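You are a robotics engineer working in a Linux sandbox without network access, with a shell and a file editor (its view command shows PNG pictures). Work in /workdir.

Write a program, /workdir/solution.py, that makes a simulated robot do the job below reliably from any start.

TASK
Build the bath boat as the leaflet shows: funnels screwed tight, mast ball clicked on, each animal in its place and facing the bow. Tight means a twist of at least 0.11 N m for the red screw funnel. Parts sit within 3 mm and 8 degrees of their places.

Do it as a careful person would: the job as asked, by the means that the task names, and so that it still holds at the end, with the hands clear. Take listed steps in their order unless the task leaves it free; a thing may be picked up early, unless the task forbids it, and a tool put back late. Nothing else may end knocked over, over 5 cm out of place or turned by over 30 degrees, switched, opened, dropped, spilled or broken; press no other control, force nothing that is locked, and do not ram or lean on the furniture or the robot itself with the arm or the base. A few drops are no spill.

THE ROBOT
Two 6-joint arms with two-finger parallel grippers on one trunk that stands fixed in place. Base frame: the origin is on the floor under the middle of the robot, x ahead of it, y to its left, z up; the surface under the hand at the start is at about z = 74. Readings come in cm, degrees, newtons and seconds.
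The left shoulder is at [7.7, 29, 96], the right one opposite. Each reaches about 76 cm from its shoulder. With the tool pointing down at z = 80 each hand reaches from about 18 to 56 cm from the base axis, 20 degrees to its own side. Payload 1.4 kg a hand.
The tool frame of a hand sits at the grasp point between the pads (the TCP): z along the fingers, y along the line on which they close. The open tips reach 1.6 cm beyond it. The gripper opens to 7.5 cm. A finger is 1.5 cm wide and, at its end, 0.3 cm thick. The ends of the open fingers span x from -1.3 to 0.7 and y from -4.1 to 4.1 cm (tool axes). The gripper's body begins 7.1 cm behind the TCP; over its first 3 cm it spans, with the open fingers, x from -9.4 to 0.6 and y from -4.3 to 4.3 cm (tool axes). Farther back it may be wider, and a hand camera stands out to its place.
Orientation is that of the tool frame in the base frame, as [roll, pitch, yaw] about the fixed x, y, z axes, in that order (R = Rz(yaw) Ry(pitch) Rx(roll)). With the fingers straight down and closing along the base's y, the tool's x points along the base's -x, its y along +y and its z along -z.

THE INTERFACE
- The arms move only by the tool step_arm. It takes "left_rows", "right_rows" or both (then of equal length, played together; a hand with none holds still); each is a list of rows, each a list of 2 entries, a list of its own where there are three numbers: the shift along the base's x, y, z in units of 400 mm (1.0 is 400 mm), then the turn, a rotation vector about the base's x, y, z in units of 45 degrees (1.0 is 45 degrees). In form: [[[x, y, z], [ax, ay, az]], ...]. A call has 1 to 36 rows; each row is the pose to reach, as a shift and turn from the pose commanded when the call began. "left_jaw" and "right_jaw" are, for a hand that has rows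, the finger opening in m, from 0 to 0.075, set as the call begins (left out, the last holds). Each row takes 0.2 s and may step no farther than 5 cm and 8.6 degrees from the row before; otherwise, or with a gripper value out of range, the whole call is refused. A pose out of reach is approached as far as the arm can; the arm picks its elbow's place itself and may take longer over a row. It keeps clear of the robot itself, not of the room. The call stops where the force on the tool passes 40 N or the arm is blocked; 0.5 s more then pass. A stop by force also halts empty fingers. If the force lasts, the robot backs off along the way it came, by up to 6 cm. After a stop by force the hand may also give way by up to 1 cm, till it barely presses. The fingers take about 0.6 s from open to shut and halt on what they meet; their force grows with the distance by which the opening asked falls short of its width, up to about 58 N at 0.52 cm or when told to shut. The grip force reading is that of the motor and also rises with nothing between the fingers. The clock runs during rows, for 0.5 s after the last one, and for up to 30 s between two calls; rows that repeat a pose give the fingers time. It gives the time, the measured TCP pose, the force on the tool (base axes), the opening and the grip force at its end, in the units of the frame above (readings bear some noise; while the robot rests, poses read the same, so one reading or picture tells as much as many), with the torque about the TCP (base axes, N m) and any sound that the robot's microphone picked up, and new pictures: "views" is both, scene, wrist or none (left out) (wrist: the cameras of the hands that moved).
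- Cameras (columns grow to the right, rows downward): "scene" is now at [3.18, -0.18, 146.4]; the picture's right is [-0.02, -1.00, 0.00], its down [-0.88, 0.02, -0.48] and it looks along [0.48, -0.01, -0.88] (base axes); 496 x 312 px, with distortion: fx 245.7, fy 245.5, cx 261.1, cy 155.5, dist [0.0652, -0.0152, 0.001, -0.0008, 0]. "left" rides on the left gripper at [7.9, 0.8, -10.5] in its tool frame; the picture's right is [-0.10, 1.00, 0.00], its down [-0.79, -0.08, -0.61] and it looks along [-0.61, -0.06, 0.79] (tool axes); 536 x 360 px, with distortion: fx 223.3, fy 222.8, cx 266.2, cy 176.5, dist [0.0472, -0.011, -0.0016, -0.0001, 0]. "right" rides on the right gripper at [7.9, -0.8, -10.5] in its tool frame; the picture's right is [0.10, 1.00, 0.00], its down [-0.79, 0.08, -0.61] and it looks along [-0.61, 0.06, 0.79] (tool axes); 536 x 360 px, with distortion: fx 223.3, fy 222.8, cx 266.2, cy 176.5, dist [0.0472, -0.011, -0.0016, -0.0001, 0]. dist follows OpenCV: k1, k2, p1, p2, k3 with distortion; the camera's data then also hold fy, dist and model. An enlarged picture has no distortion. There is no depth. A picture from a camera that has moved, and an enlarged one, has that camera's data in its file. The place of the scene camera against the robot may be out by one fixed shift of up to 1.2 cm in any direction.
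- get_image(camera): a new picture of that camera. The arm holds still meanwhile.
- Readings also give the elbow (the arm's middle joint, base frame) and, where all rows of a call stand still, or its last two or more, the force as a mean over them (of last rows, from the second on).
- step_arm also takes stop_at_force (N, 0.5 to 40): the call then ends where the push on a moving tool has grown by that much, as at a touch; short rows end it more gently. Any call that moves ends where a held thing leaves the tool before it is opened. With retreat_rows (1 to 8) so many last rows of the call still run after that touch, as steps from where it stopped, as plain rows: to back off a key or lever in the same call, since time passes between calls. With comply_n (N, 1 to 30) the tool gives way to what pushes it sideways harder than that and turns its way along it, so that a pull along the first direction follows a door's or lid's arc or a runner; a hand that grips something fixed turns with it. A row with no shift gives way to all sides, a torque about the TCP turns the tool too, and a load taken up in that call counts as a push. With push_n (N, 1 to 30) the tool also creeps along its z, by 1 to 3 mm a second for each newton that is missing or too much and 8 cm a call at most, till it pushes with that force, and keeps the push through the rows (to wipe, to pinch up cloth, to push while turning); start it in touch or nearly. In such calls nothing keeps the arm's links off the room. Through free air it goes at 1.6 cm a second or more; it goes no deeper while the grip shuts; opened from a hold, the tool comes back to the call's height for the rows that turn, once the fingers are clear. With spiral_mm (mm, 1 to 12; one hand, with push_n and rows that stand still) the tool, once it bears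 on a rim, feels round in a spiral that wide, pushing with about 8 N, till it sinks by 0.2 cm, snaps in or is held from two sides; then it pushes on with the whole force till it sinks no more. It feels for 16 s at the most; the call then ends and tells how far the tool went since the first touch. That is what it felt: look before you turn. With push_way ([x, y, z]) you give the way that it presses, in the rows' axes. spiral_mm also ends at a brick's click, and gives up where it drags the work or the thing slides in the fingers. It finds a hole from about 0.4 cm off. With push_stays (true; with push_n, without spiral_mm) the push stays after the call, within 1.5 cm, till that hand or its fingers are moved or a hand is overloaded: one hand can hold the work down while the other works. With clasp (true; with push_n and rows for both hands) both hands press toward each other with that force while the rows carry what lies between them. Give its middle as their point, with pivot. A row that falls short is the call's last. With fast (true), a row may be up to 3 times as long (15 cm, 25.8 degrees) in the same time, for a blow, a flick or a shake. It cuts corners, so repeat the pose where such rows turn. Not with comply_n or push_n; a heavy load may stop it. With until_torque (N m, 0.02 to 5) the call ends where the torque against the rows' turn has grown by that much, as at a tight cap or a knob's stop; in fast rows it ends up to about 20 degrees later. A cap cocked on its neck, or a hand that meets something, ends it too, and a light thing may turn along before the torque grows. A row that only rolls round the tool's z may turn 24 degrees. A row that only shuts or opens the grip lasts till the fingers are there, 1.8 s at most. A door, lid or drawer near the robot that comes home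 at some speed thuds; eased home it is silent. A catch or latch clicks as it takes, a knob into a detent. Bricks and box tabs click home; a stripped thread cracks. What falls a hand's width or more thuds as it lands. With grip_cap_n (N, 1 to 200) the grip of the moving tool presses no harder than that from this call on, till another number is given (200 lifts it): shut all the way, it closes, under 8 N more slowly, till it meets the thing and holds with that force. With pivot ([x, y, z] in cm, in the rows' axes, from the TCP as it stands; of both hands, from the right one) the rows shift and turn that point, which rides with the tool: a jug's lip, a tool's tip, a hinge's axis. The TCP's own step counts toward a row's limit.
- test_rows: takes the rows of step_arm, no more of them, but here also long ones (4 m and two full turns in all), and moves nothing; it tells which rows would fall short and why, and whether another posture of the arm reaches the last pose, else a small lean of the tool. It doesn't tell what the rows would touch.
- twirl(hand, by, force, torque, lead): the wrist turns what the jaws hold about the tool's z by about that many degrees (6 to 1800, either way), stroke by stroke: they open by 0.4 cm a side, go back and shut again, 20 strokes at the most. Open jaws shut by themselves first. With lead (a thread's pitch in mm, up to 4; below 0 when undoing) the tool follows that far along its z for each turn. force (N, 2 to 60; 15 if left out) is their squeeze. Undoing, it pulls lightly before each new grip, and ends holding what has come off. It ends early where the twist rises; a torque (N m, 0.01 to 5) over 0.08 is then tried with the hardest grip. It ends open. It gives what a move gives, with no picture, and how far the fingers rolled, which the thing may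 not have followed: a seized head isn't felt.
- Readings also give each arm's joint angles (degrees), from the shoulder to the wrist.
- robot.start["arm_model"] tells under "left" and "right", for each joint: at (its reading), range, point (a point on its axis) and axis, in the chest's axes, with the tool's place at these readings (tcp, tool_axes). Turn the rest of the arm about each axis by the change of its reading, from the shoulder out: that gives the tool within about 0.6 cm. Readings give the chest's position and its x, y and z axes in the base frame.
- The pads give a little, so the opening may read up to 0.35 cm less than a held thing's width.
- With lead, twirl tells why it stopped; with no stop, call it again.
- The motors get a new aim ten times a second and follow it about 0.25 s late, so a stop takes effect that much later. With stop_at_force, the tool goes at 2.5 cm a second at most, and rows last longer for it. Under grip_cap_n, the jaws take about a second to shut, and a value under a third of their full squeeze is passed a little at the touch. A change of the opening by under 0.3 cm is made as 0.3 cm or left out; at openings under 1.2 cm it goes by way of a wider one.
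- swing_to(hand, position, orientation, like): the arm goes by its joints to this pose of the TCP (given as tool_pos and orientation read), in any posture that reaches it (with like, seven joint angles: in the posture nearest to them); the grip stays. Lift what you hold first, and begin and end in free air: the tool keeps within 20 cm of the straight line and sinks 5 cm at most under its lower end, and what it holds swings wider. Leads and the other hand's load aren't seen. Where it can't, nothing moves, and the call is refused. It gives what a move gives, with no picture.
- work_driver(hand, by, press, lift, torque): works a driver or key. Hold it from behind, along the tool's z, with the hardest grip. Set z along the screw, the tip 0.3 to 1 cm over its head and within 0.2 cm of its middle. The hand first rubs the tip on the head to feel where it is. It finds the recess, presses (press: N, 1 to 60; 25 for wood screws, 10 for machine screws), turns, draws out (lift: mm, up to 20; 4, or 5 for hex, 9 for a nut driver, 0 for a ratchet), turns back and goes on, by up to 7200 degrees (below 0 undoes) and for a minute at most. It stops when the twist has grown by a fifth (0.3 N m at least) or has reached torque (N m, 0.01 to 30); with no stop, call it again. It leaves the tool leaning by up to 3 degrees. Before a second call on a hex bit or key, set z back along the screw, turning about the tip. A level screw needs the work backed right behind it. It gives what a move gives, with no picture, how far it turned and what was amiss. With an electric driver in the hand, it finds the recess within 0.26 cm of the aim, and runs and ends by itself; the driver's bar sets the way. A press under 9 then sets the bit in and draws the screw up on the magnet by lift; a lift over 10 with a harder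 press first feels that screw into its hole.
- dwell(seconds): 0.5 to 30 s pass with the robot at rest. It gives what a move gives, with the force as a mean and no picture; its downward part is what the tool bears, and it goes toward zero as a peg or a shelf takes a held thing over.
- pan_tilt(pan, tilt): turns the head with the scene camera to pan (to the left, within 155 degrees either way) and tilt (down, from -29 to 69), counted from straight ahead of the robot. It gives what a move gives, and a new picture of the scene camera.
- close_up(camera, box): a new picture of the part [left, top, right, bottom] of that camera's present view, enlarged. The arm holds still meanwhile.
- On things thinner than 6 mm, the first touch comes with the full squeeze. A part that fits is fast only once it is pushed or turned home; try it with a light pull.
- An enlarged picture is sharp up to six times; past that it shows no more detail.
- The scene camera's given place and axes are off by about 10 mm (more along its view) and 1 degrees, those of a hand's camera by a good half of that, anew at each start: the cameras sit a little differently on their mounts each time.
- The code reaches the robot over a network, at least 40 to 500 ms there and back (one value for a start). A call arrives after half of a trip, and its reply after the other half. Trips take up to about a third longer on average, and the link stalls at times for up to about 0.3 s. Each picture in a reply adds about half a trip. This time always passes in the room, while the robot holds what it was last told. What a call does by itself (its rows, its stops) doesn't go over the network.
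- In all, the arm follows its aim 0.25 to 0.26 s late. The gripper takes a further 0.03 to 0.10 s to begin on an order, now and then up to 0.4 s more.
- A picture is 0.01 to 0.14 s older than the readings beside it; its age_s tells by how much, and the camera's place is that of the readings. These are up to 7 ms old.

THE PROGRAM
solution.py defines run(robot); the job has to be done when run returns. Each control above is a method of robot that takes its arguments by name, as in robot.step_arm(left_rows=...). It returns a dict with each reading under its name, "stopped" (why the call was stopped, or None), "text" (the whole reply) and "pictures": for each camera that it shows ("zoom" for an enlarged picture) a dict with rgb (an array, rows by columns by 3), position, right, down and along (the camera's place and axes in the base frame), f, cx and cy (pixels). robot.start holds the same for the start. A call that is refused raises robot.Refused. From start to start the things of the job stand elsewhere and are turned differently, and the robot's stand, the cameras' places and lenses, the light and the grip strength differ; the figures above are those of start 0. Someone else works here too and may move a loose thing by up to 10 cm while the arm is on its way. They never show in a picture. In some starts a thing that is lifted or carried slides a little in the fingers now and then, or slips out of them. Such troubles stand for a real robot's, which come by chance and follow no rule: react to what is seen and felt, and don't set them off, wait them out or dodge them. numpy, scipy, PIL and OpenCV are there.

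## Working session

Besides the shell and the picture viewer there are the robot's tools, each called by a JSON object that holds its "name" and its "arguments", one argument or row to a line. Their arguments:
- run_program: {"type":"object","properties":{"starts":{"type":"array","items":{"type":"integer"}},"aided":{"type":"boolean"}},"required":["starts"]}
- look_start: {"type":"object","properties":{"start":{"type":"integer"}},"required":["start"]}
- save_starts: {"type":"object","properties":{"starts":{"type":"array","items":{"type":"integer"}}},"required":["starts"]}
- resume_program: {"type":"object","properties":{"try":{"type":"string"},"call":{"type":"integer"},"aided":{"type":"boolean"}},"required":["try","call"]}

Start 0 reads:
t: 0.0
left_tool_pos: [31.25, 12.23, 100.17]
left_orientation: [179.7, 0.5, 179.9]
left_force: [-0.3, 0.5, -0.5]
left_wrist_torque: [0.01, -0.03, 0.02]
left_grip_width: 7.5
left_gripper_force: 0.0
left_joint angles: [31.2, 16.2, 0.0, 81.0, 82.5, 90.5, 31.1]
left_elbow: [13.97, 25.08, 121.4]
right_tool_pos: [29.92, -13.91, 96.99]
right_orientation: [-179.9, -1.2, -179.2]
right_force: [-0.3, -0.2, 0.0]
right_wrist_torque: [0.02, 0.0, 0.01]
right_grip_width: 7.5
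right_gripper_force: 0.1
right_joint angles: [29.5, 12.8, 0.0, 92.8, 75.5, 89.5, 28.7]
right_elbow: [12.81, -26.09, 121.71]
chest position: [0.01, 0.02, 96.0]
chest axes: [[1.0, 0.0, 0.0], [0.0, 1.0, 0.0], [0.0, 0.0, 1.0]]
head pan, tilt: [-1.3, 61.5]
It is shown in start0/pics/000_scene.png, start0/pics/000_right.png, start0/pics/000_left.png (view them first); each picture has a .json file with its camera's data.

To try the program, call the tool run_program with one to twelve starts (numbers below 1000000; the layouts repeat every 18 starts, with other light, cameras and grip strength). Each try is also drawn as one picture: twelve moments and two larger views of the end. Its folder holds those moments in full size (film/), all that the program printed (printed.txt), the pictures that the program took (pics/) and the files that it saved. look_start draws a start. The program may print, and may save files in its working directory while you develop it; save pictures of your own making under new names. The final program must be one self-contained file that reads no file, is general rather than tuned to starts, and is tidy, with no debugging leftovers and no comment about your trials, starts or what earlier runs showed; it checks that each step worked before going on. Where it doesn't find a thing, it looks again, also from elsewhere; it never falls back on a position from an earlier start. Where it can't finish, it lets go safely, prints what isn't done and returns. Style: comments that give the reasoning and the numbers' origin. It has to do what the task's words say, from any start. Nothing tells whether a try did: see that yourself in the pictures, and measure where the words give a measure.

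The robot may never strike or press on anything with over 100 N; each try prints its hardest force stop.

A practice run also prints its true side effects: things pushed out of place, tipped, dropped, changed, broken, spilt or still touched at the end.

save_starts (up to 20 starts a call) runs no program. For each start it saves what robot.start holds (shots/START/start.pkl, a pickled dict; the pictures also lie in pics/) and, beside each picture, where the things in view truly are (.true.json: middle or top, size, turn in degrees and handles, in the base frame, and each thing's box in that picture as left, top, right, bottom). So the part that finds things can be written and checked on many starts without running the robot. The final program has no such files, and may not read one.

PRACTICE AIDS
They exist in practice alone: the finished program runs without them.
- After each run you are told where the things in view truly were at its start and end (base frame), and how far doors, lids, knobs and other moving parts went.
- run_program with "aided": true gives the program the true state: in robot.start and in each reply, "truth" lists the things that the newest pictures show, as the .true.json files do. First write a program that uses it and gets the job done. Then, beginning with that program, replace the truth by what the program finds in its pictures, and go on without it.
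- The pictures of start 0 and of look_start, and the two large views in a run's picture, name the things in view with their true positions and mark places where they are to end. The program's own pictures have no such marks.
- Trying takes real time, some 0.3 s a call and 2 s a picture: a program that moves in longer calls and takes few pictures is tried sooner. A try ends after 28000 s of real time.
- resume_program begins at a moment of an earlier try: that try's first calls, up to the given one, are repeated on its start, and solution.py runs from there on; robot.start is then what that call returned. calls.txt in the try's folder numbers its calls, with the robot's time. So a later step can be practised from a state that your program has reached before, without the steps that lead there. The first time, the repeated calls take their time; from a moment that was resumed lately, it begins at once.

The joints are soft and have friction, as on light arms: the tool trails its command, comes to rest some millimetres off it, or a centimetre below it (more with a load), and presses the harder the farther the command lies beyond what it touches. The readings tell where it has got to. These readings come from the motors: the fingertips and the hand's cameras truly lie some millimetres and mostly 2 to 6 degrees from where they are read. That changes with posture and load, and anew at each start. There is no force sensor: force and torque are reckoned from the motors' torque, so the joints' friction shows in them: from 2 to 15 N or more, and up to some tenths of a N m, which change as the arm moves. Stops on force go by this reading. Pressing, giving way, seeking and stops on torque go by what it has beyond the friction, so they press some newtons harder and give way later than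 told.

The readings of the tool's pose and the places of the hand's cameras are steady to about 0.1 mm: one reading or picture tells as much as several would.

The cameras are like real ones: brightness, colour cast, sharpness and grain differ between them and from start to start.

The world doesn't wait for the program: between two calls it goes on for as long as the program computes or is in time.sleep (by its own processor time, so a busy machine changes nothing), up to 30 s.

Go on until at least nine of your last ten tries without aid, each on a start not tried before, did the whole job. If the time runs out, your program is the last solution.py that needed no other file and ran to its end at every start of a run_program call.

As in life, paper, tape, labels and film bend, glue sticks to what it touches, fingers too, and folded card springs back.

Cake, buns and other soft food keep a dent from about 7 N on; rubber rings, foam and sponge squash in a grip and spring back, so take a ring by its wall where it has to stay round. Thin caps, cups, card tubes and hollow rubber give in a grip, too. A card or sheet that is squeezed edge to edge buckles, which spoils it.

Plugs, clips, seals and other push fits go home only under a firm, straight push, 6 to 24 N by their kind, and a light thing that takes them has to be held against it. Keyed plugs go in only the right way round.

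```bash
cd /workdir; ls -laR . | head -50; cat start0/pics/*.json; nproc; python3 -V; pip list 2>/dev/null
```

```text
.:
total 16
drwxr-xr-x  4 agent agent 4096 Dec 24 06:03 .
drwxr-xr-x 22 root  root  4096 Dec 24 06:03 ..
drwxr-xr-x  2 agent agent 4096 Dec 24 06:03 pics
drwxr-xr-x  3 agent agent 4096 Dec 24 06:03 start0

./pics:
total 8
drwxr-xr-x 2 agent agent 4096 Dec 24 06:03 .
drwxr-xr-x 4 agent agent 4096 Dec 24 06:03 ..

./start0:
total 12
drwxr-xr-x 3 agent agent 4096 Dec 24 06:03 .
drwxr-xr-x 4 agent agent 4096 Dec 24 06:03 ..
drwxr-xr-x 2 agent agent 4096 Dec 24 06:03 pics

./start0/pics:
total 824
drwxr-xr-x 2 agent agent   4096 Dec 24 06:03 .
drwxr-xr-x 3 agent agent   4096 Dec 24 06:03 ..
-rw-r--r-- 1 agent agent    274 Jan  1  1970 000_left.json
-rw-r--r-- 1 agent agent 280798 Jan  1  1970 000_left.png
-rw-r--r-- 1 agent agent    276 Jan  1  1970 000_right.json
-rw-r--r-- 1 agent agent 291210 Jan  1  1970 000_right.png
-rw-r--r-- 1 agent agent    273 Jan  1  1970 000_scene.json
-rw-r--r-- 1 agent agent 242175 Jan  1  1970 000_scene.png
{"position": [23.2, 12.92, 110.52], "right": [0.0996, 0.995, 0.0068], "down": [0.7812, -0.0824, 0.6188], "along": [0.6163, -0.0563, -0.7855], "f": 223.3, "cx": 266.2, "cy": 176.5, "fy": 222.8, "dist": [0.0472, -0.011, -0.0016, -0.0001, 0], "model": "radial", "age_s": 0.106}{"position": [22.21, -14.77, 107.58], "right": [-0.1109, 0.9938, 0.0006], "down": [0.7985, 0.0888, 0.5954], "along": [0.5917, 0.0665, -0.8035], "f": 223.3, "cx": 266.2, "cy": 176.5, "fy": 222.8, "dist": [0.0472, -0.011, -0.0016, -0.0001, 0], "model": "radial", "age_s": 0.104}{"position": [3.18, -0.18, 146.4], "right": [-0.0229, -0.9997, 0.0], "down": [-0.8782, 0.0201, -0.4778], "along": [0.4777, -0.0109, -0.8785], "f": 245.7, "cx": 261.1, "cy": 155.5, "fy":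 245.5, "dist": [0.0652, -0.0152, 0.001, -0.0008, 0], "model": "radial", "age_s": 0.093}2
Python 3.13.15
```

View /workdir/start0/pics/000_scene.png

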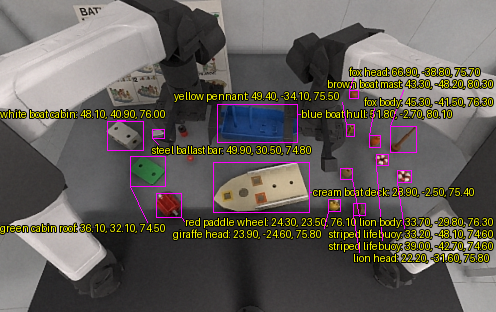

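View /workdir/start0/pics/000_right.png

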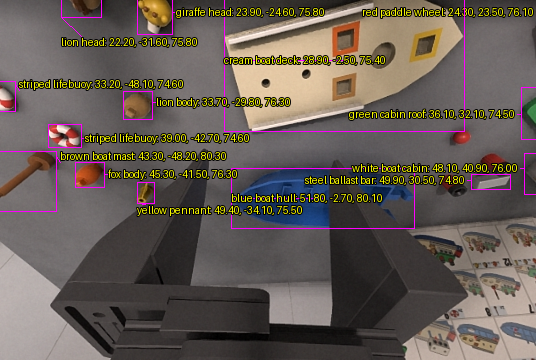

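View /workdir/start0/pics/000_left.png

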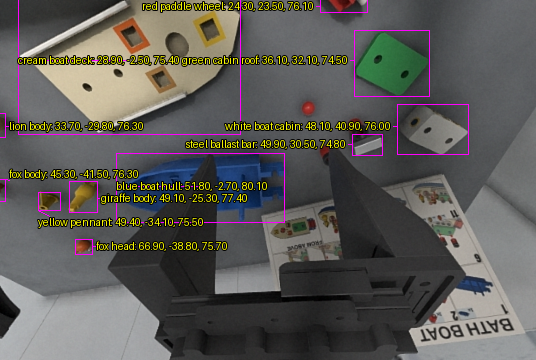

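```bash
cd /workdir; python3 -c "
import numpy, scipy, cv2, PIL; print(numpy.__version__, scipy.__version__, cv2.__version__, PIL.__version__)"; free -g; cat > solution.py <<'EOF'
import numpy as np
from PIL import Image
def run(robot):
    print({k:(v if k!='pictures' else list(v)) for k,v in robot.start.items()})
    z=[0,0,0]
    n=10
    r=robot.step_arm(left_rows=[[[-5/40*(i+1)/n,25/40*(i+1)/n,0],z] for i in range(n)], right_rows=[[[-5/40*(i+1)/n,-25/40*(i+1)/n,0],z] for i in range(n)], views='both')
    print(r['text'])
    r=robot.pan_tilt(pan=20,tilt=45)
    print(r['text'])
    r=robot.pan_tilt(pan=0,tilt=55)
    print(r['text'])
    r=robot.close_up(camera='scene',box=[60,0,260,130])
    print(r['text'])
    print({k:v for k,v in r['pictures']['zoom'].items() if k!='rgb'}, r['pictures']['zoom']['rgb'].shape)
EOF
```

```text
2.3.5 1.16.1 4.12.0 12.3.0
               total        used        free      shared  buff/cache   available
Mem:               3           0           3           0           0           3
Swap:              0           0           0
```

{"name": "run_program", "arguments": {
  "starts": [0],
  "aided": true
}}

```text
start 0: the program ran to its end; ended at 7 s after 4 calls; force stops 0; side effects: none; picture: runs/001_start0/film.png
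truly, at the start (base frame, cm): blue boat hull middle [51.8, -2.7, 80.1], turned -97.0 degrees; steel ballast bar middle [49.9, 30.5, 74.8], turned -75.0 degrees; red paddle wheel middle [24.3, 23.5, 76.1], turned 135.0 degrees; cream boat deck middle [28.9, -2.5, 75.4], turned 102.0 degrees; white boat cabin middle [48.1, 40.9, 76.0], turned 56.0 degrees; green cabin roof middle [36.1, 32.1, 74.5], turned -123.0 degrees; brown boat mast middle [43.3, -48.2, 80.3], turned -65.0 degrees; striped lifebuoy middle [33.2, -48.1, 74.6], turned 124.0 degrees; striped lifebuoy middle [39.0, -42.7, 74.6], turned 176.0 degrees; yellow pennant middle [49.4, -34.1, 75.5], turned -26.0 degrees; giraffe body middle [49.1, -25.3, 77.4], turned -117.0 degrees; giraffe head middle [23.9, -24.6, 75.8], turned -31.0 degrees; lion body middle [33.7, -29.8, 76.3], turned -132.0 degrees; lion head middle [22.2, -31.6, 75.8], turned -106.0 degrees; fox body middle [45.3, -41.5, 76.3], turned -164.0 degrees; fox head middle [66.9, -38.8, 75.7], turned 4.0 degrees
truly, at the end (base frame, cm): blue boat hull middle [51.8, -2.7, 80.1], turned -97.0 degrees; steel ballast bar middle [49.9, 30.5, 74.8], turned -75.0 degrees; red paddle wheel middle [24.3, 23.5, 76.1], turned 135.0 degrees; cream boat deck middle [28.9, -2.5, 75.4], turned 102.0 degrees; white boat cabin middle [48.1, 40.9, 76.0], turned 56.0 degrees; green cabin roof middle [36.1, 32.1, 74.5], turned -123.0 degrees; brown boat mast middle [43.3, -48.2, 80.3], turned -65.0 degrees; striped lifebuoy middle [33.2, -48.1, 74.6], turned 124.0 degrees; striped lifebuoy middle [39.0, -42.7, 74.6], turned 176.0 degrees; yellow pennant middle [49.4, -34.1, 75.5], turned -26.0 degrees; giraffe body middle [49.1, -25.3, 77.4], turned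 -117.0 degrees; giraffe head middle [23.9, -24.6, 75.8], turned -31.0 degrees; lion body middle [33.7, -29.8, 76.3], turned -132.0 degrees; lion head middle [22.2, -31.6, 75.8], turned -106.0 degrees; fox body middle [45.3, -41.5, 76.3], turned -164.0 degrees; fox head middle [66.9, -38.8, 75.7], turned 4.0 degrees
5.0, 0.4, 1.5]
left_wrist_torque: [0.1, -0.03, 0.09]
left_grip_width: 7.5
left_gripper_force: 0.0
left_joint angles: [-16.1, -3.4, 0.0, 102.8, 80.1, 90.8, -16.2]
left_elbow: [6.42, 30.1, 122.41]
right_tool_pos: [24.99, -38.6, 97.07]
right_orientation: [179.9, -0.8, -179.4]
right_force: [-3.3, 1.9, -1.3]
right_wrist_torque: [0.02, -0.09, -0.07]
right_grip_width: 7.5
right_gripper_force: 0.1
right_joint angles: [-20.0, -4.3, 0.0, 111.0, 74.0, 90.2, -20.6]
right_elbow: [6.01, -30.02, 122.29]
left joints allow a turn about the tool's z of: [100.0, -140.0]
right joints allow a turn about the tool's z of: [150.0, -100.0]
chest position: [0.01, 0.02, 96.0]
chest axes: [[1.0, 0.0, 0.0], [0.0, 1.0, 0.0], [0.0, 0.0, 1.0]]
head pan, tilt: [-1.3, 61.5]
t: 4.5
left_tool_pos: [26.35, 37.38, 100.24]
left_orientation: [179.1, 0.3, 179.9]
left_force: [2.4, -0.1, 0.9]
left_wrist_torque: [0.1, -0.01, 0.02]
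left_grip_width: 7.5
left_gripper_force: 0.0
left_joint angles: [-16.1, -3.4, 0.0, 102.8, 80.1, 90.8, -16.1]
left_elbow: [6.42, 30.1, 122.41]
right_tool_pos: [24.99, -38.61, 97.08]
right_orientation: [179.9, -0.8, -179.5]
right_force: [-2.1, 2.0, -1.2]
right_wrist_torque: [-0.01, -0.07, -0.06]
right_grip_width: 7.5
right_gripper_force: 0.1
right_joint angles: [-20.0, -4.3, 0.0, 111.0, 74.0, 90.2, -20.5]
right_elbow: [6.01, -30.02, 122.29]
chest position: [0.01, 0.02, 96.0]
chest axes: [[1.0, 0.0, 0.0], [0.0, 1.0, 0.0], [0.0, 0.0, 1.0]]
head pan, tilt: [19.9, 45.0]
t: 6.2
left_tool_pos: [26.34, 37.38, 100.24]
left_orientation: [179.1, 0.3, 179.9]
left_force: [3.6, 0.5, 0.8]
left_wrist_torque: [0.1, -0.01, 0.0]
left_grip_width: 7.5
left_gripper_force: 0.1
left_joint angles: [-16.1, -3.4, 0.0, 102.8, 80.1, 90.8, -16.1]
left_elbow: [6.42, 30.1, 122.41]
right_tool_pos: [25.0, -38.62, 97.08]
right_orientation: [179.9, -0.7, -179.5]
right_force: [-2.0, 1.7, -1.3]
right_wrist_torque: [0.05, -0.11, -0.05]
right_grip_width: 7.5
right_gripper_force: 0.1
right_joint angles: [-20.0, -4.3, 0.0, 111.0, 74.0, 90.2, -20.5]
right_elbow: [6.01, -30.02, 122.29]
chest position: [0.01, 0.02, 96.0]
chest axes: [[1.0, 0.0, 0.0], [0.0, 1.0, 0.0], [0.0, 0.0, 1.0]]
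head pan, tilt: [0.0, 55.1]
2.44 times; it has an f, cx and cy of its own
{'position': array([  4.15,   0.  , 147.33]), 'right': array([ 2.e-04, -1.e+00,  0.e+00]), 'down': array([-8.200e-01, -2.000e-04, -5.723e-01]), 'along': array([ 5.723e-01,  1.000e-04, -8.200e-01]), 'f': 599.9, 'cx': 485.9, 'cy': 372.0, 'age_s': 0.098} (312, 496, 3)
```

{"name": "save_starts", "arguments": {
  "starts": [0,1,2,3,4,5,6,7,8,9,10,11,12,13,14,15,16,17]
}}

```text
shots/0: start.pkl, pics/000_scene.true.json, pics/000_right.true.json, pics/000_left.true.json
shots/1: start.pkl, pics/000_scene.true.json, pics/000_right.true.json, pics/000_left.true.json
shots/2: start.pkl, pics/000_scene.true.json, pics/000_right.true.json, pics/000_left.true.json
shots/3: start.pkl, pics/000_scene.true.json, pics/000_right.true.json, pics/000_left.true.json
shots/4: start.pkl, pics/000_scene.true.json, pics/000_right.true.json, pics/000_left.true.json
shots/5: start.pkl, pics/000_scene.true.json, pics/000_right.true.json, pics/000_left.true.json
shots/6: start.pkl, pics/000_scene.true.json, pics/000_right.true.json, pics/000_left.true.json
shots/7: start.pkl, pics/000_scene.true.json, pics/000_right.true.json, pics/000_left.true.json
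shots/8: start.pkl, pics/000_scene.true.json, pics/000_right.true.json, pics/000_left.true.json
shots/9: start.pkl, pics/000_scene.true.json, pics/000_right.true.json, pics/000_left.true.json
shots/10: start.pkl, pics/000_scene.true.json, pics/000_right.true.json, pics/000_left.true.json
shots/11: start.pkl, pics/000_scene.true.json, pics/000_right.true.json, pics/000_left.true.json
shots/12: start.pkl, pics/000_scene.true.json, pics/000_right.true.json, pics/000_left.true.json
shots/13: start.pkl, pics/000_scene.true.json, pics/000_right.true.json, pics/000_left.true.json
shots/14: start.pkl, pics/000_scene.true.json, pics/000_right.true.json, pics/000_left.true.json
shots/15: start.pkl, pics/000_scene.true.json, pics/000_right.true.json, pics/000_left.true.json
shots/16: start.pkl, pics/000_scene.true.json, pics/000_right.true.json, pics/000_left.true.json
shots/17: start.pkl, pics/000_scene.true.json, pics/000_right.true.json, pics/000_left.true.json
```

```bash
cd /workdir; ls -R runs/001_start0; cat runs/001_start0/printed.txt | head -30 | cut -c1-9000; cat runs/001_start0/calls.txt; cat shots/0/pics/000_scene.true.json
```

```text
runs/001_start0:
calls.txt
film
film.png
pics
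printed.txt
solution.py

runs/001_start0/film:
00_0s.png
01_0s.png
02_3s.png
03_3s.png
04_3s.png
05_5s.png
06_5s.png
07_6s.png
08_6s.png
09_6s.png
10_7s.png
11_7s.png

runs/001_start0/pics:
000_left.json
000_left.png
000_right.json
000_right.png
000_scene.json
000_scene.png
001_left.json
001_left.png
001_right.json
001_right.png
001_scene.json
001_scene.png
002_scene.json
002_scene.png
003_scene.json
003_scene.png
004_zoom.json
004_zoom.png
{'stopped': None, 'text': 't: 0.0\nleft_tool_pos: [31.25, 12.23, 100.17]\nleft_orientation: [179.7, 0.5, 179.9]\nleft_force: [-0.3, 0.5, -0.5]\nleft_wrist_torque: [0.01, -0.03, 0.02]\nleft_grip_width: 7.5\nleft_gripper_force: 0.0\nleft_joint angles: [31.2, 16.2, 0.0, 81.0, 82.5, 90.5, 31.1]\nleft_elbow: [13.97, 25.08, 121.4]\nright_tool_pos: [29.92, -13.91, 96.99]\nright_orientation: [-179.9, -1.2, -179.2]\nright_force: [-0.3, -0.2, 0.0]\nright_wrist_torque: [0.02, 0.0, 0.01]\nright_grip_width: 7.5\nright_gripper_force: 0.1\nright_joint angles: [29.5, 12.8, 0.0, 92.8, 75.5, 89.5, 28.7]\nright_elbow: [12.81, -26.09, 121.71]\nchest position: [0.01, 0.02, 96.0]\nchest axes: [[1.0, 0.0, 0.0], [0.0, 1.0, 0.0], [0.0, 0.0, 1.0]]\nhead pan, tilt: [-1.3, 61.5]', 't': 0.0, 'left_tool_pos': [31.25, 12.23, 100.17], 'left_orientation': [179.7, 0.5, 179.9], 'left_force': [-0.3, 0.5, -0.5], 'left_wrist_torque': [0.01, -0.03, 0.02], 'left_grip_width': 7.5, 'left_gripper_force': 0.0, 'left_joint angles': [31.2, 16.2, 0.0, 81.0, 82.5, 90.5, 31.1], 'left_elbow': [13.97, 25.08, 121.4], 'right_tool_pos': [29.92, -13.91, 96.99], 'right_orientation': [-179.9, -1.2, -179.2], 'right_force': [-0.3, -0.2, 0.0], 'right_wrist_torque': [0.02, 0.0, 0.01], 'right_grip_width': 7.5, 'right_gripper_force': 0.1, 'right_joint angles': [29.5, 12.8, 0.0, 92.8, 75.5, 89.5,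 28.7], 'right_elbow': [12.81, -26.09, 121.71], 'chest position': [0.01, 0.02, 96.0], 'chest axes': [[1.0, 0.0, 0.0], [0.0, 1.0, 0.0], [0.0, 0.0, 1.0]], 'head pan, tilt': [-1.3, 61.5], 'truth': [{'name': 'blue boat hull', 'centre': [51.8, -2.7, 80.1], 'size': [32.5, 12.0, 12.3], 'yaw': -97.0, 'tilt': 0, 'foot_top_z': [74.0, 86.3]}, {'name': 'steel ballast bar', 'centre': [49.9, 30.5, 74.8], 'size': [5.0, 2.2, 1.6], 'yaw': -75.0, 'tilt': 0, 'foot_top_z': [74.0, 75.6]}, {'name': 'red paddle wheel', 'centre': [24.3, 23.5, 76.1], 'size': [4.8, 8.6, 4.2], 'yaw': 135.0, 'tilt': 0, 'foot_top_z': [74.0, 78.2]}, {'name': 'cream boat deck', 'centre': [28.9, -2.5, 75.4], 'size': [28.0, 12.0, 2.8], 'yaw': 102.0, 'tilt': 0, 'foot_top_z': [74.0, 76.8]}, {'name': 'white boat cabin', 'centre': [48.1, 40.9, 76.0], 'size': [8.8, 5.2, 4.0], 'yaw': 56.0, 'tilt': 0, 'foot_top_z': [74.0, 78.0]}, {'name': 'green cabin roof', 'centre': [36.1, 32.1, 74.5], 'size': [9.6, 5.8, 1.0], 'yaw': -123.0, 'tilt': 0, 'foot_top_z': [74.0, 75.0]}, {'name': 'brown boat mast', 'centre': [43.3, -48.2, 80.3], 'size': [2.8, 2.8, 12.7], 'yaw': -65.0, 'tilt': 0, 'foot_top_z': [74.0, 86.7]}, {'name': 'striped lifebuoy', 'centre': [33.2, -48.1, 74.6], 'size': [3.4, 3.4, 1.2], 'yaw': 124.0, 'tilt': 0, 'foot_top_z': [74.0, 75.2]}, {'name': 'striped lifebuoy', 'centre': [39.0, -42.7, 74.6], 'size': [3.4, 3.4, 1.2], 'yaw': 176.0, 'tilt': 0, 'foot_top_z': [74.0, 75.2]}, {'name': 'yellow pennant', 'centre': [49.4, -34.1, 75.5], 'size': [4.8, 2.0, 3.0], 'yaw': -26.0, 'tilt': 0, 'foot_top_z': [74.0, 77.0]}, {'name': 'giraffe body', 'centre': [49.1, -25.3, 77.4], 'size': [2.8, 2.8, 6.9], 'yaw': -117.0, 'tilt': 0, 'foot_top_z': [74.0, 80.9]}, {'name': 'giraffe head', 'centre': [23.9, -24.6, 75.8], 'size': [3.6, 2.8, 3.5], 'yaw':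 -31.0, 'tilt': 0, 'foot_top_z': [74.0, 77.5]}, {'name': 'lion body', 'centre': [33.7, -29.8, 76.3], 'size': [2.8, 2.8, 4.7], 'yaw': -132.0, 'tilt': 0, 'foot_top_z': [74.0, 78.7]}, {'name': 'lion head', 'centre': [22.2, -31.6, 75.8], 'size': [3.1, 3.4, 3.6], 'yaw': -106.0, 'tilt': 0, 'foot_top_z': [74.0, 77.6]}, {'name': 'fox body', 'centre': [45.3, -41.5, 76.3], 'size': [2.8, 2.8, 4.7], 'yaw': -164.0, 'tilt': 0, 'foot_top_z': [74.0, 78.7]}, {'name': 'fox head', 'centre': [66.9, -38.8, 75.7], 'size': [3.8, 2.8, 3.4], 'yaw': 4.0, 'tilt': 0, 'foot_top_z': [74.0, 77.4]}], 'pictures': ['scene', 'right', 'left'], 'arm_model': {'left': {'at': [31.23, 16.21, 0.0, 81.01, 82.5, 90.55, 31.13], 'range': [[-148.0, 173.0], [-88.0, 118.0], [0.0, 0.0], [2.0, 175.0], [-88.0, 88.0], [2.0, 178.0], [-118.0, 118.0]], 'point': [[6.0, 30.0, -4.09], [7.71, 28.96, 0.0], [7.71, 28.96, 0.0], [14.01, 25.14, 25.35], [35.44, 12.15, 28.23], [38.85, 10.08, 20.85], [35.5, 12.15, 17.3]], 'axis': [[0.0, 0.0, -1.0], [0.5185, 0.8551, 0.0], [0.0, 0.0, 0.0], [0.5185, 0.8551, 0.0], [0.5185, 0.8551, 0.0], [0.855, -0.5185, 0.005], [-0.0093, -0.0056, 0.9999]], 'slides': [False, False, False, False, False, False, False], 'tcp': [31.22, 12.23, 4.16], 'tool_axes': [[-1.0, 0.0018, -0.0093], [0.0017, 1.0, 0.0056], [0.0093, 0.0056, -0.9999]]}, 'right': {'at': [29.47, 12.81, 0.0, 92.79, 75.52, 89.52, 28.67], 'range': [[-148.0, 173.0], [-88.0, 118.0], [0.0, 0.0], [2.0, 175.0], [-88.0, 88.0], [2.0, 178.0], [-118.0, 118.0]], 'point': [[6.0, -30.0, -4.09], [7.74, -29.01, 0.0], [7.74, -29.01, 0.0], [12.84, -26.13, 25.74], [34.78, -13.73, 24.93], [38.1, -11.86, 17.46], [34.59, -13.81, 14.0]], 'axis': [[0.0, 0.0, 1.0], [-0.492, 0.8706, 0.0], [0.0, 0.0, 0.0], [-0.492, 0.8706, 0.0], [-0.492, 0.8706, 0.0], [-0.8704, -0.4919, 0.0195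], [-0.0211, -0.0022, -0.9998]], 'slides': [False, False, False, False, False, False, False], 'tcp': [29.91, -13.9, 1.0], 'tool_axes': [[-0.9997, -0.0138, 0.0212], [-0.0138, 0.9999, -0.0019], [-0.0211, -0.0022, -0.9998]]}}}
t: 2.7
left_tool_pos: [26.34, 37.37, 100.25]
left_orientation: [179.1, 0.3, 179.9]
left_force: [5.0, 0.4, 1.5]
left_wrist_torque: [0.1, -0.03, 0.09]
left_grip_width: 7.5
left_gripper_force: 0.0
left_joint angles: [-16.1, -3.4, 0.0, 102.8, 80.1, 90.8, -16.2]
left_elbow: [6.42, 30.1, 122.41]
right_tool_pos: [24.99, -38.6, 97.07]
right_orientation: [179.9, -0.8, -179.4]
right_force: [-3.3, 1.9, -1.3]
right_wrist_torque: [0.02, -0.09, -0.07]
right_grip_width: 7.5
right_gripper_force: 0.1
right_joint angles: [-20.0, -4.3, 0.0, 111.0, 74.0, 90.2, -20.6]
right_elbow: [6.01, -30.02, 122.29]
left joints allow a turn about the tool's z of: [100.0, -140.0]
right joints allow a turn about the tool's z of: [150.0, -100.0]
chest position: [0.01, 0.02, 96.0]
chest axes: [[1.0, 0.0, 0.0], [0.0, 1.0, 0.0], [0.0, 0.0, 1.0]]
head pan, tilt: [-1.3, 61.5]
t: 4.5
left_tool_pos: [26.35, 37.38, 100.24]
left_orientation: [179.1, 0.3, 179.9]
left_force: [2.4, -0.1, 0.9]
left_wrist_torque: [0.1, -0.01, 0.02]
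left_grip_width: 7.5
left_gripper_force: 0.0
1 2.7 s step_arm
2 4.5 s pan_tilt
3 6.2 s pan_tilt
4 6.6 s close_up
{"time_s": 0.0, "things": [{"name": "blue boat hull", "centre": [51.8, -2.7, 80.1], "size": [32.5, 12.0, 12.3], "yaw": -97.0, "tilt": 0, "foot_top_z": [74.0, 86.3], "box": [217, 104, 297, 142]}, {"name": "steel ballast bar", "centre": [49.9, 30.5, 74.8], "size": [5.0, 2.2, 1.6], "yaw": -75.0, "tilt": 0, "foot_top_z": [74.0, 75.6], "box": [152, 129, 164, 138]}, {"name": "red paddle wheel", "centre": [24.3, 23.5, 76.1], "size": [4.8, 8.6, 4.2], "yaw": 135.0, "tilt": 0, "foot_top_z": [74.0, 78.2], "box": [156, 193, 181, 217]}, {"name": "cream boat deck", "centre": [28.9, -2.5, 75.4], "size": [28.0, 12.0, 2.8], "yaw": 102.0, "tilt": 0, "foot_top_z": [74.0, 76.8], "box": [213, 162, 309, 212]}, {"name": "white boat cabin", "centre": [48.1, 40.9, 76.0], "size": [8.8, 5.2, 4.0], "yaw": 56.0, "tilt": 0, "foot_top_z": [74.0, 78.0], "box": [107, 121, 143, 150]}, {"name": "green cabin roof", "centre": [36.1, 32.1, 74.5], "size": [9.6, 5.8, 1.0], "yaw": -123.0, "tilt": 0, "foot_top_z": [74.0, 75.0], "box": [130, 156, 165, 186]}, {"name": "brown boat mast", "centre": [43.3, -48.2, 80.3], "size": [2.8, 2.8, 12.7], "yaw": -65.0, "tilt": 0, "foot_top_z": [74.0, 86.7], "box": [390, 126, 416, 152]}, {"name": "striped lifebuoy", "centre": [33.2, -48.1, 74.6], "size": [3.4, 3.4, 1.2], "yaw": 124.0, "tilt": 0, "foot_top_z": [74.0, 75.2], "box": [397, 170, 411, 182]}, {"name": "striped lifebuoy", "centre": [39.0, -42.7, 74.6], "size": [3.4, 3.4, 1.2], "yaw": 176.0, "tilt": 0, "foot_top_z": [74.0, 75.2], "box": [376, 154, 388, 165]}, {"name": "yellow pennant", "centre": [49.4, -34.1, 75.5], "size": [4.8, 2.0, 3.0], "yaw": -26.0, "tilt": 0, "foot_top_z": [74.0, 77.0], "box": [346, 124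, 354, 136]}, {"name": "giraffe body", "centre": [49.1, -25.3, 77.4], "size": [2.8, 2.8, 6.9], "yaw": -117.0, "tilt": 0, "foot_top_z": [74.0, 80.9]}, {"name": "giraffe head", "centre": [23.9, -24.6, 75.8], "size": [3.6, 2.8, 3.5], "yaw": -31.0, "tilt": 0, "foot_top_z": [74.0, 77.5], "box": [328, 199, 340, 211]}, {"name": "lion body", "centre": [33.7, -29.8, 76.3], "size": [2.8, 2.8, 4.7], "yaw": -132.0, "tilt": 0, "foot_top_z": [74.0, 78.7], "box": [340, 168, 352, 179]}, {"name": "lion head", "centre": [22.2, -31.6, 75.8], "size": [3.1, 3.4, 3.6], "yaw": -106.0, "tilt": 0, "foot_top_z": [74.0, 77.6], "box": [353, 203, 365, 215]}, {"name": "fox body", "centre": [45.3, -41.5, 76.3], "size": [2.8, 2.8, 4.7], "yaw": -164.0, "tilt": 0, "foot_top_z": [74.0, 78.7], "box": [369, 135, 380, 147]}, {"name": "fox head", "centre": [66.9, -38.8, 75.7], "size": [3.8, 2.8, 3.4], "yaw": 4.0, "tilt": 0, "foot_top_z": [74.0, 77.4], "box": [349, 90, 358, 98]}]}
```

View /workdir/runs/001_start0/film.png

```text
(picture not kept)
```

```bash
cd /workdir; cat > solution.py <<'EOF'
import numpy as np
from PIL import Image
def run(robot):
    z=[0,0,0]
    n=10
    r=robot.step_arm(left_rows=[[[-5/40*(i+1)/n,32/40*(i+1)/n,0],z] for i in range(n)], right_rows=[[[-5/40*(i+1)/n,-32/40*(i+1)/n,0],z] for i in range(n)])
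    r=robot.pan_tilt(pan=0,tilt=55)
    def mosaic(x0,y0,nx,ny,name):
        rows=[]
        for j in range(ny):
            row=[]
            for i in range(nx):
                r=robot.close_up(camera='scene',box=[x0+i*80,y0+j*50,x0+i*80+80,y0+j*50+50])
                p=r['pictures']['zoom']
                print(r['text'],p['f'],p['cx'],p['cy'],p['rgb'].shape)
                row.append(p['rgb'])
            rows.append(np.hstack(row))
        Image.fromarray(np.vstack(rows)).save(name)
    mosaic(85,38,2,2,'leaf.png')
    mosaic(100,140,2,3,'left.png')
    mosaic(205,125,2,3,'mid.png')
    mosaic(315,115,2,3,'right.png')
EOF
```

```text
(no output)
```

{"name": "run_program", "arguments": {
  "starts": [0]
}}

```text
start 0: the program ran to its end; ended at 15 s after 24 calls; force stops 0; side effects: none; picture: runs/003_start0/film.png
truly, at the start (base frame, cm): blue boat hull middle [51.8, -2.7, 80.1], turned -97.0 degrees; steel ballast bar middle [49.9, 30.5, 74.8], turned -75.0 degrees; red paddle wheel middle [24.3, 23.5, 76.1], turned 135.0 degrees; cream boat deck middle [28.9, -2.5, 75.4], turned 102.0 degrees; white boat cabin middle [48.1, 40.9, 76.0], turned 56.0 degrees; green cabin roof middle [36.1, 32.1, 74.5], turned -123.0 degrees; brown boat mast middle [43.3, -48.2, 80.3], turned -65.0 degrees; striped lifebuoy middle [33.2, -48.1, 74.6], turned 124.0 degrees; striped lifebuoy middle [39.0, -42.7, 74.6], turned 176.0 degrees; yellow pennant middle [49.4, -34.1, 75.5], turned -26.0 degrees; giraffe body middle [49.1, -25.3, 77.4], turned -117.0 degrees; giraffe head middle [23.9, -24.6, 75.8], turned -31.0 degrees; lion body middle [33.7, -29.8, 76.3], turned -132.0 degrees; lion head middle [22.2, -31.6, 75.8], turned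 -106.0 degrees; fox body middle [45.3, -41.5, 76.3], turned -164.0 degrees; fox head middle [66.9, -38.8, 75.7], turned 4.0 degrees
truly, at the end (base frame, cm): blue boat hull middle [51.8, -2.7, 80.1], turned -97.0 degrees; steel ballast bar middle [49.9, 30.5, 74.8], turned -75.0 degrees; red paddle wheel middle [24.3, 23.5, 76.1], turned 135.0 degrees; cream boat deck middle [28.9, -2.5, 75.4], turned 102.0 degrees; white boat cabin middle [48.1, 40.9, 76.0], turned 56.0 degrees; green cabin roof middle [36.1, 32.1, 74.5], turned -123.0 degrees; brown boat mast middle [43.3, -48.2, 80.3], turned -65.0 degrees; striped lifebuoy middle [33.2, -48.1, 74.6], turned 124.0 degrees; striped lifebuoy middle [39.0, -42.7, 74.6], turned 176.0 degrees; yellow pennant middle [49.4, -34.1, 75.5], turned -26.0 degrees; giraffe body middle [49.1, -25.3, 77.4], turned -117.0 degrees; giraffe head middle [23.9, -24.6, 75.8], turned -31.0 degrees; lion body middle [33.7, -29.8, 76.3], turned -132.0 degrees; lion head middle [22.2, -31.6, 75.8], turned -106.0 degrees; fox body middle [45.3, -41.5, 76.3], turned -164.0 degrees; fox head middle [66.9, -38.8, 75.7], turned 4.0 degrees
6.28 times; it has an f, cx and cy of its own 1543.5 1078.9 723.6 (312, 496, 3)
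6.29 times; it has an f, cx and cy of its own 1544.6 595.5 730.3 (312, 496, 3)
6.28 times; it has an f, cx and cy of its own 1543.5 1082.7 419.0 (312, 496, 3)
6.24 times; it has an f, cx and cy of its own 1533.6 594.5 419.8 (312, 496, 3)
6.27 times; it has an f, cx and cy of its own 1541.0 992.5 96.8 (312, 496, 3)
6.23 times; it has an f, cx and cy of its own 1531.2 502.2 96.6 (312, 496, 3)
6.26 times; it has an f, cx and cy of its own 1538.6 989.0 -210.0 (312, 496, 3)
6.25 times; it has an f, cx and cy of its own 1536.8 502.3 -213.6 (312, 496, 3)
6.30 times; it has an f, cx and cy of its own 1548.5 989.0 -515.9 (312, 496, 3)
6.29 times; it has an f, cx and cy of its own 1546.2 502.4 -521.9 (312, 496, 3)
6.22 times; it has an f, cx and cy of its own 1527.7 347.4 189.9 (312, 496, 3)
6.23 times; it has an f, cx and cy of its own 1531.2 -147.1 190.0 (312, 496, 3)
6.22 times; it has an f, cx and cy of its own 1529.2 347.3 -119.8 (312, 496, 3)
6.25 times; it has an f, cx and cy of its own 1536.1 -147.8 -120.5 (312, 496, 3)
6.25 times; it has an f, cx and cy of its own 1535.3 347.2 -427.3 (312, 496, 3)
6.29 times; it has an f, cx and cy of its own 1546.2 -148.4 -430.0 (312, 496, 3)
6.25 times; it has an f, cx and cy of its own 1536.1 -331.7 252.3 (312, 496, 3)
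6.33 times; it has an f, cx and cy of its own 1556.0 -822.2 252.5 (312, 496, 3)
6.25 times; it has an f, cx and cy of its own 1536.1 -331.5 -58.4 (312, 496, 3)
6.32 times; it has an f, cx and cy of its own 1553.4 -819.5 -57.0 (312, 496, 3)
6.28 times; it has an f, cx and cy of its own 1543.5 -331.2 -366.2 (312, 496, 3)
6.30 times; it has an f, cx and cy of its own 1548.5 -811.8 -359.9 (312, 496, 3)
```

View /workdir/runs/003_start0/leaf.png

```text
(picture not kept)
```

View /workdir/runs/003_start0/left.png

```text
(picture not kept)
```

View /workdir/runs/003_start0/mid.png

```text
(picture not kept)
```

View /workdir/runs/003_start0/right.png

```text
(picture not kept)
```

```bash
cd /workdir; mkdir -p tools; cat > tools/lay.py <<'EOF'
import json,glob,pickle,numpy as np
from PIL import Image
T={}
for s in range(18):
    d={}
    for c in ['scene','left','right']:
        for t in json.load(open(f'shots/{s}/pics/000_{c}.true.json'))['things']:
            d[(t['name'],tuple(t['centre']))]=t
    T[s]=list(d.values())
    st=pickle.load(open(f'shots/{s}/start.pkl','rb'))
    print(s,len(d),st['left_tool_pos'],st['right_tool_pos'],st['chest position'],st['head pan, tilt'], st['pictures']['scene']['rgb'].shape, st['pictures']['scene']['f'],st['pictures']['left']['rgb'].shape, st['pictures']['left']['f'])
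names=sorted({t['name'] for s in T for t in T[s]})
for n in names:
    print(n, {tuple(t['size']) for s in T for t in T[s] if t['name']==n}, {t['foot_top_z'][0] for s in T for t in T[s] if t['name']==n})
    print('   ',' '.join(f"{s}:({t['centre'][0]:.0f},{t['centre'][1]:.0f},{t['yaw']:.0f})" for s in T for t in T[s] if t['name']==n))
ims=[np.array(Image.open(f'shots/{s}/pics/000_scene.png').convert('RGB').resize((496,312))) for s in range(18)]
Image.fromarray(np.vstack([np.hstack(ims[i*3:i*3+3]) for i in range(3)])).save('pics/lay0.png')
Image.fromarray(np.vstack([np.hstack(ims[i*3:i*3+3]) for i in range(3,6)])).save('pics/lay1.png')
EOF
python3 tools/lay.py
```

```text
0 16 [31.25, 12.23, 100.17] [29.92, -13.91, 96.99] [0.01, 0.02, 96.0] [-1.3, 61.5] (312, 496, 3) 245.7 (360, 536, 3) 223.3
1 16 [28.31, 43.58, 100.86] [24.01, -48.77, 96.81] [0.0, 0.01, 96.0] [-2.7, 58.7] (312, 496, 3) 218.5 (360, 536, 3) 223.3
2 16 [30.18, 14.15, 96.97] [25.16, -47.31, 100.94] [-0.01, -0.01, 96.01] [-3.4, 59.5] (312, 496, 3) 234.4 (360, 536, 3) 223.3
3 16 [26.72, 45.33, 100.88] [25.91, -47.36, 96.76] [-0.01, -0.01, 95.99] [-4.0, 54.4] (312, 496, 3) 186.2 (360, 536, 3) 223.3
4 16 [25.89, 46.83, 99.94] [31.74, -10.49, 97.02] [-0.01, 0.01, 96.01] [5.1, 57.0] (312, 496, 3) 248.2 (360, 536, 3) 223.3
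5 16 [30.08, 14.1, 100.57] [31.55, -10.19, 96.87] [-0.01, -0.01, 96.01] [4.6, 58.4] (312, 496, 3) 236.4 (360, 536, 3) 223.3
6 16 [35.95, 22.43, 96.97] [27.29, -45.47, 97.25] [-0.01, -0.01, 96.01] [1.9, 56.9] (312, 496, 3) 242.3 (360, 536, 3) 223.3
7 16 [30.07, 14.02, 96.91] [31.32, -11.25, 96.91] [-0.02, -0.0, 96.0] [10.0, 60.3] (312, 496, 3) 189.1 (360, 536, 3) 223.3
8 16 [33.7, 20.72, 96.97] [31.14, -12.34, 96.95] [0.01, 0.0, 96.01] [3.2, 59.9] (312, 496, 3) 234.8 (360, 536, 3) 223.3
9 16 [30.04, 39.71, 96.69] [20.87, -51.66, 99.44] [-0.01, -0.01, 96.01] [-8.5, 50.3] (312, 496, 3) 238.3 (360, 536, 3) 223.3
10 16 [28.9, 42.09, 96.75] [34.1, -19.68, 96.97] [0.0, -0.01, 95.99] [-3.9, 60.4] (312, 496, 3) 202.0 (360, 536, 3) 223.3
11 16 [30.44, 13.54, 97.08] [25.5, -47.08, 96.82] [0.02, -0.01, 96.01] [-8.3, 59.2] (312, 496, 3) 247.6 (360, 536, 3) 223.3
12 16 [31.35, 11.98, 96.99] [28.89, -16.7, 99.54] [0.01, -0.0, 96.0] [2.7, 58.0] (312, 496, 3) 216.5 (360, 536, 3) 223.3
13 16 [30.39, 25.11, 102.77] [28.86, -41.92, 96.53] [-0.0, 0.0, 96.0] [7.0, 59.9] (312, 496, 3) 190.5 (360, 536, 3) 223.3
14 16 [30.57, 13.35, 101.67] [27.76, -44.51, 96.74] [0.0, 0.01, 96.0] [4.3, 58.0] (312, 496, 3) 196.3 (360, 536, 3) 223.3
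15 16 [33.93, 20.23, 96.84] [28.47, -42.91, 96.72] [0.01, -0.01, 95.99] [16.4, 56.2] (312, 496, 3) 193.3 (360, 536, 3) 223.3
16 16 [26.19, 8.12, 101.0] [25.52, -47.46, 99.61] [0.0, -0.01, 95.98] [3.5, 59.0] (312, 496, 3) 244.1 (360, 536, 3) 223.3
17 16 [29.12, 42.34, 96.7] [33.55, -20.67, 96.87] [-0.01, -0.0, 95.98] [-13.7, 52.6] (312, 496, 3) 190.4 (360, 536, 3) 223.3
blue boat hull {(32.5, 12.0, 12.3)} {74.0}
    0:(52,-3,-97) 1:(64,-6,11) 2:(52,-7,-94) 3:(61,-6,-82) 4:(64,4,-180) 5:(53,5,-91) 6:(69,-4,5) 7:(54,5,-90) 8:(64,3,-2) 9:(54,-16,-90) 10:(64,-10,21) 11:(67,-10,-21) 12:(66,-3,16) 13:(52,4,-87) 14:(59,5,-94) 15:(54,7,-89) 16:(54,-5,-90) 17:(55,-5,-98)
brown boat mast {(2.8, 2.8, 12.7)} {74.0}
    0:(43,-48,-65) 1:(32,-34,-82) 2:(39,-37,-83) 3:(52,-42,-116) 4:(37,-21,-104) 5:(32,-24,-77) 6:(55,-41,-116) 7:(47,-29,-119) 8:(37,-33,-99) 9:(42,-52,-76) 10:(42,-46,-127) 11:(51,-48,-129) 12:(44,-33,-71) 13:(39,-34,-91) 14:(39,-20,-110) 15:(40,-33,-120) 16:(48,-41,-117) 17:(45,-45,-79)
cream boat deck {(28.0, 12.0, 2.8)} {74.0}
    0:(29,-2,102) 1:(35,-7,-91) 2:(35,-6,-82) 3:(43,-6,-83) 4:(39,5,-90) 5:(38,5,-87) 6:(38,-1,-87) 7:(37,5,-90) 8:(32,3,-89) 9:(37,-15,-88) 10:(33,-0,-85) 11:(41,-7,-91) 12:(38,-2,-92) 13:(34,4,-100) 14:(43,6,-88) 15:(39,5,-85) 16:(38,-3,97) 17:(36,-5,-85)
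fox body {(2.8, 2.8, 4.7)} {74.0}
    0:(45,-42,-164) 1:(44,-25,-58) 2:(51,-34,91) 3:(41,-30,-96) 4:(62,-9,-78) 5:(38,-13,-115) 6:(76,-27,-169) 7:(50,-35,-19) 8:(53,-16,30) 9:(45,-60,24) 10:(49,-28,-75) 11:(51,-32,-145) 12:(52,-48,-21) 13:(41,-39,41) 14:(52,-35,-98) 15:(65,-15,-10) 16:(49,-50,148) 17:(73,-35,179)
fox head {(3.8, 2.8, 3.4)} {74.0}
    0:(67,-39,4) 1:(52,11,6) 2:(29,-41,52) 3:(49,-30,175) 4:(61,-17,-100) 5:(39,-19,162) 6:(68,-24,-79) 7:(32,-26,-147) 8:(38,-43,-171) 9:(55,-46,9) 10:(56,-38,-138) 11:(67,-34,-57) 12:(61,-20,70) 13:(42,-28,-128) 14:(62,-33,-124) 15:(65,16,61) 16:(58,-26,118) 17:(76,-23,-119)
giraffe body {(2.8, 2.8, 6.9)} {74.0}
    0:(49,-25,-117) 1:(54,-32,-3) 2:(46,-45,-128) 3:(54,-36,-10) 4:(50,-10,-150) 5:(67,3,78) 6:(50,-53,-162) 7:(47,-21,146) 8:(56,-8,-39) 9:(41,-35,-103) 10:(41,-27,123) 11:(58,-33,-88) 12:(38,-34,-84) 13:(30,-33,82) 14:(56,-42,51) 15:(47,-25,90) 16:(42,-32,173) 17:(51,-42,-37)
giraffe head {(3.6, 2.8, 3.5)} {74.0}
    0:(24,-25,-31) 1:(47,-50,-119) 2:(48,-58,165) 3:(74,-33,20) 4:(44,-22,-167) 5:(64,-20,-74) 6:(36,-28,119) 7:(69,-36,81) 8:(45,-18,-173) 9:(68,-9,48) 10:(26,-25,17) 11:(36,-51,-49) 12:(68,-36,-56) 13:(41,-18,11) 14:(57,-26,102) 15:(57,-30,-52) 16:(35,-43,-109) 17:(56,-29,-123)
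green cabin roof {(9.6, 5.8, 1.0)} {74.0}
    0:(36,32,-123) 1:(50,23,-130) 2:(37,22,35) 3:(52,21,102) 4:(49,40,-65) 5:(57,32,80) 6:(62,26,60) 7:(56,56,72) 8:(53,22,-142) 9:(36,18,97) 10:(51,19,-1) 11:(47,16,-20) 12:(43,39,8) 13:(40,53,-163) 14:(40,51,28) 15:(49,29,-167) 16:(48,21,82) 17:(44,20,-90)
lion body {(2.8, 2.8, 4.7)} {74.0}
    0:(34,-30,-132) 1:(72,-23,-42) 2:(48,-28,144) 3:(63,-31,-92) 4:(50,-44,-132) 5:(48,-32,-162) 6:(56,-28,6) 7:(40,-27,-21) 8:(63,-37,119) 9:(48,-51,176) 11:(37,-42,-79) 12:(39,-26,-48) 13:(71,-4,-99) 14:(45,-18,-163) 15:(33,-30,13) 16:(67,-29,37) 17:(45,-52,139)
lion head {(3.1, 3.4, 3.6)} {74.0}
    0:(22,-32,-106) 1:(44,-40,-35) 2:(68,-35,3) 3:(55,-30,-4) 4:(45,-16,-169) 5:(70,-4,159) 6:(57,-49,-34) 7:(57,-25,-137) 8:(55,-34,11) 9:(66,-24,80) 10:(41,-21,66) 11:(71,-27,98) 12:(60,-40,-57) 13:(63,-28,-5) 14:(34,-12,17) 15:(34,-14,-142) 16:(68,-21,36) 17:(38,-41,23)
red paddle wheel {(4.8, 8.6, 4.2)} {74.0}
    0:(24,24,135) 1:(49,42,153) 3:(64,26,-119) 4:(34,26,-10) 5:(36,35,-117) 6:(35,21,-168) 7:(33,39,-7) 8:(28,28,56) 9:(49,8,105) 10:(41,31,85) 11:(34,24,51) 12:(43,25,-79) 13:(36,36,179) 14:(40,36,144) 15:(36,26,164) 16:(41,35,-158) 17:(47,41,56)
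red screw funnel {(2.3, 2.3, 3.6)} {74.0}
    2:(46,14,12) 10:(49,27,5) 10:(28,23,-34)
steel ballast bar {(5.0, 2.2, 1.6)} {74.0}
    0:(50,30,-75) 1:(60,19,126) 2:(28,24,-97) 3:(65,36,32) 4:(68,33,60) 5:(35,25,69) 6:(46,18,117) 7:(38,30,-2) 8:(55,38,69) 9:(35,6,-162) 10:(59,30,-169) 11:(56,8,67) 12:(51,12,-159) 13:(37,27,-27) 14:(49,38,-88) 15:(49,47,123) 16:(35,19,38) 17:(37,24,107)
striped lifebuoy {(3.4, 3.4, 1.2)} {74.0}
    0:(33,-48,124) 0:(39,-43,176) 1:(36,-44,106) 1:(74,-39,105) 2:(39,-43,113) 2:(66,-28,-107) 3:(47,-25,-173) 3:(71,-46,-52) 4:(36,-35,-80) 4:(53,-31,-163) 5:(59,-29,-159) 5:(57,-18,106) 6:(68,-40,166) 6:(43,-26,90) 7:(40,-18,140) 7:(71,5,93) 8:(33,-17,-100) 8:(31,-25,163) 9:(60,-61,-62) 9:(48,-44,-2) 10:(35,-22,31) 10:(35,-44,-17) 11:(41,-26,-2) 11:(40,-33,-24) 12:(49,-22,142) 12:(53,-34,96) 13:(51,-20,78) 13:(31,-23,178) 14:(32,-19,2) 14:(54,-18,82) 15:(70,2,120) 15:(44,-19,41) 16:(49,-27,74) 16:(57,-49,29) 17:(30,-38,164) 17:(55,-56,97)
white boat cabin {(8.8, 5.2, 4.0)} {74.0}
    0:(48,41,56) 1:(37,19,-28) 2:(34,32,-16) 3:(55,41,-131) 4:(60,24,-25) 5:(64,20,102) 6:(49,33,6) 7:(53,30,138) 8:(39,44,27) 9:(46,25,-104) 10:(48,8,-159) 11:(52,35,-166) 12:(62,20,-9) 13:(55,31,-94) 14:(69,29,-144) 15:(64,31,25) 16:(57,26,-111) 17:(54,20,35)
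yellow pennant {(4.8, 2.0, 3.0)} {74.0}
    0:(49,-34,-26) 1:(51,-24,179) 2:(37,-31,-140) 3:(39,-43,54) 4:(61,-40,52) 5:(40,-37,158) 6:(44,-33,24) 7:(71,-14,78) 8:(47,-30,130) 9:(59,-40,80) 11:(63,-46,-37) 12:(51,-41,52) 13:(29,-39,5) 14:(36,-29,57) 15:(67,-26,134) 16:(42,-26,120) 17:(38,-24,159)
```

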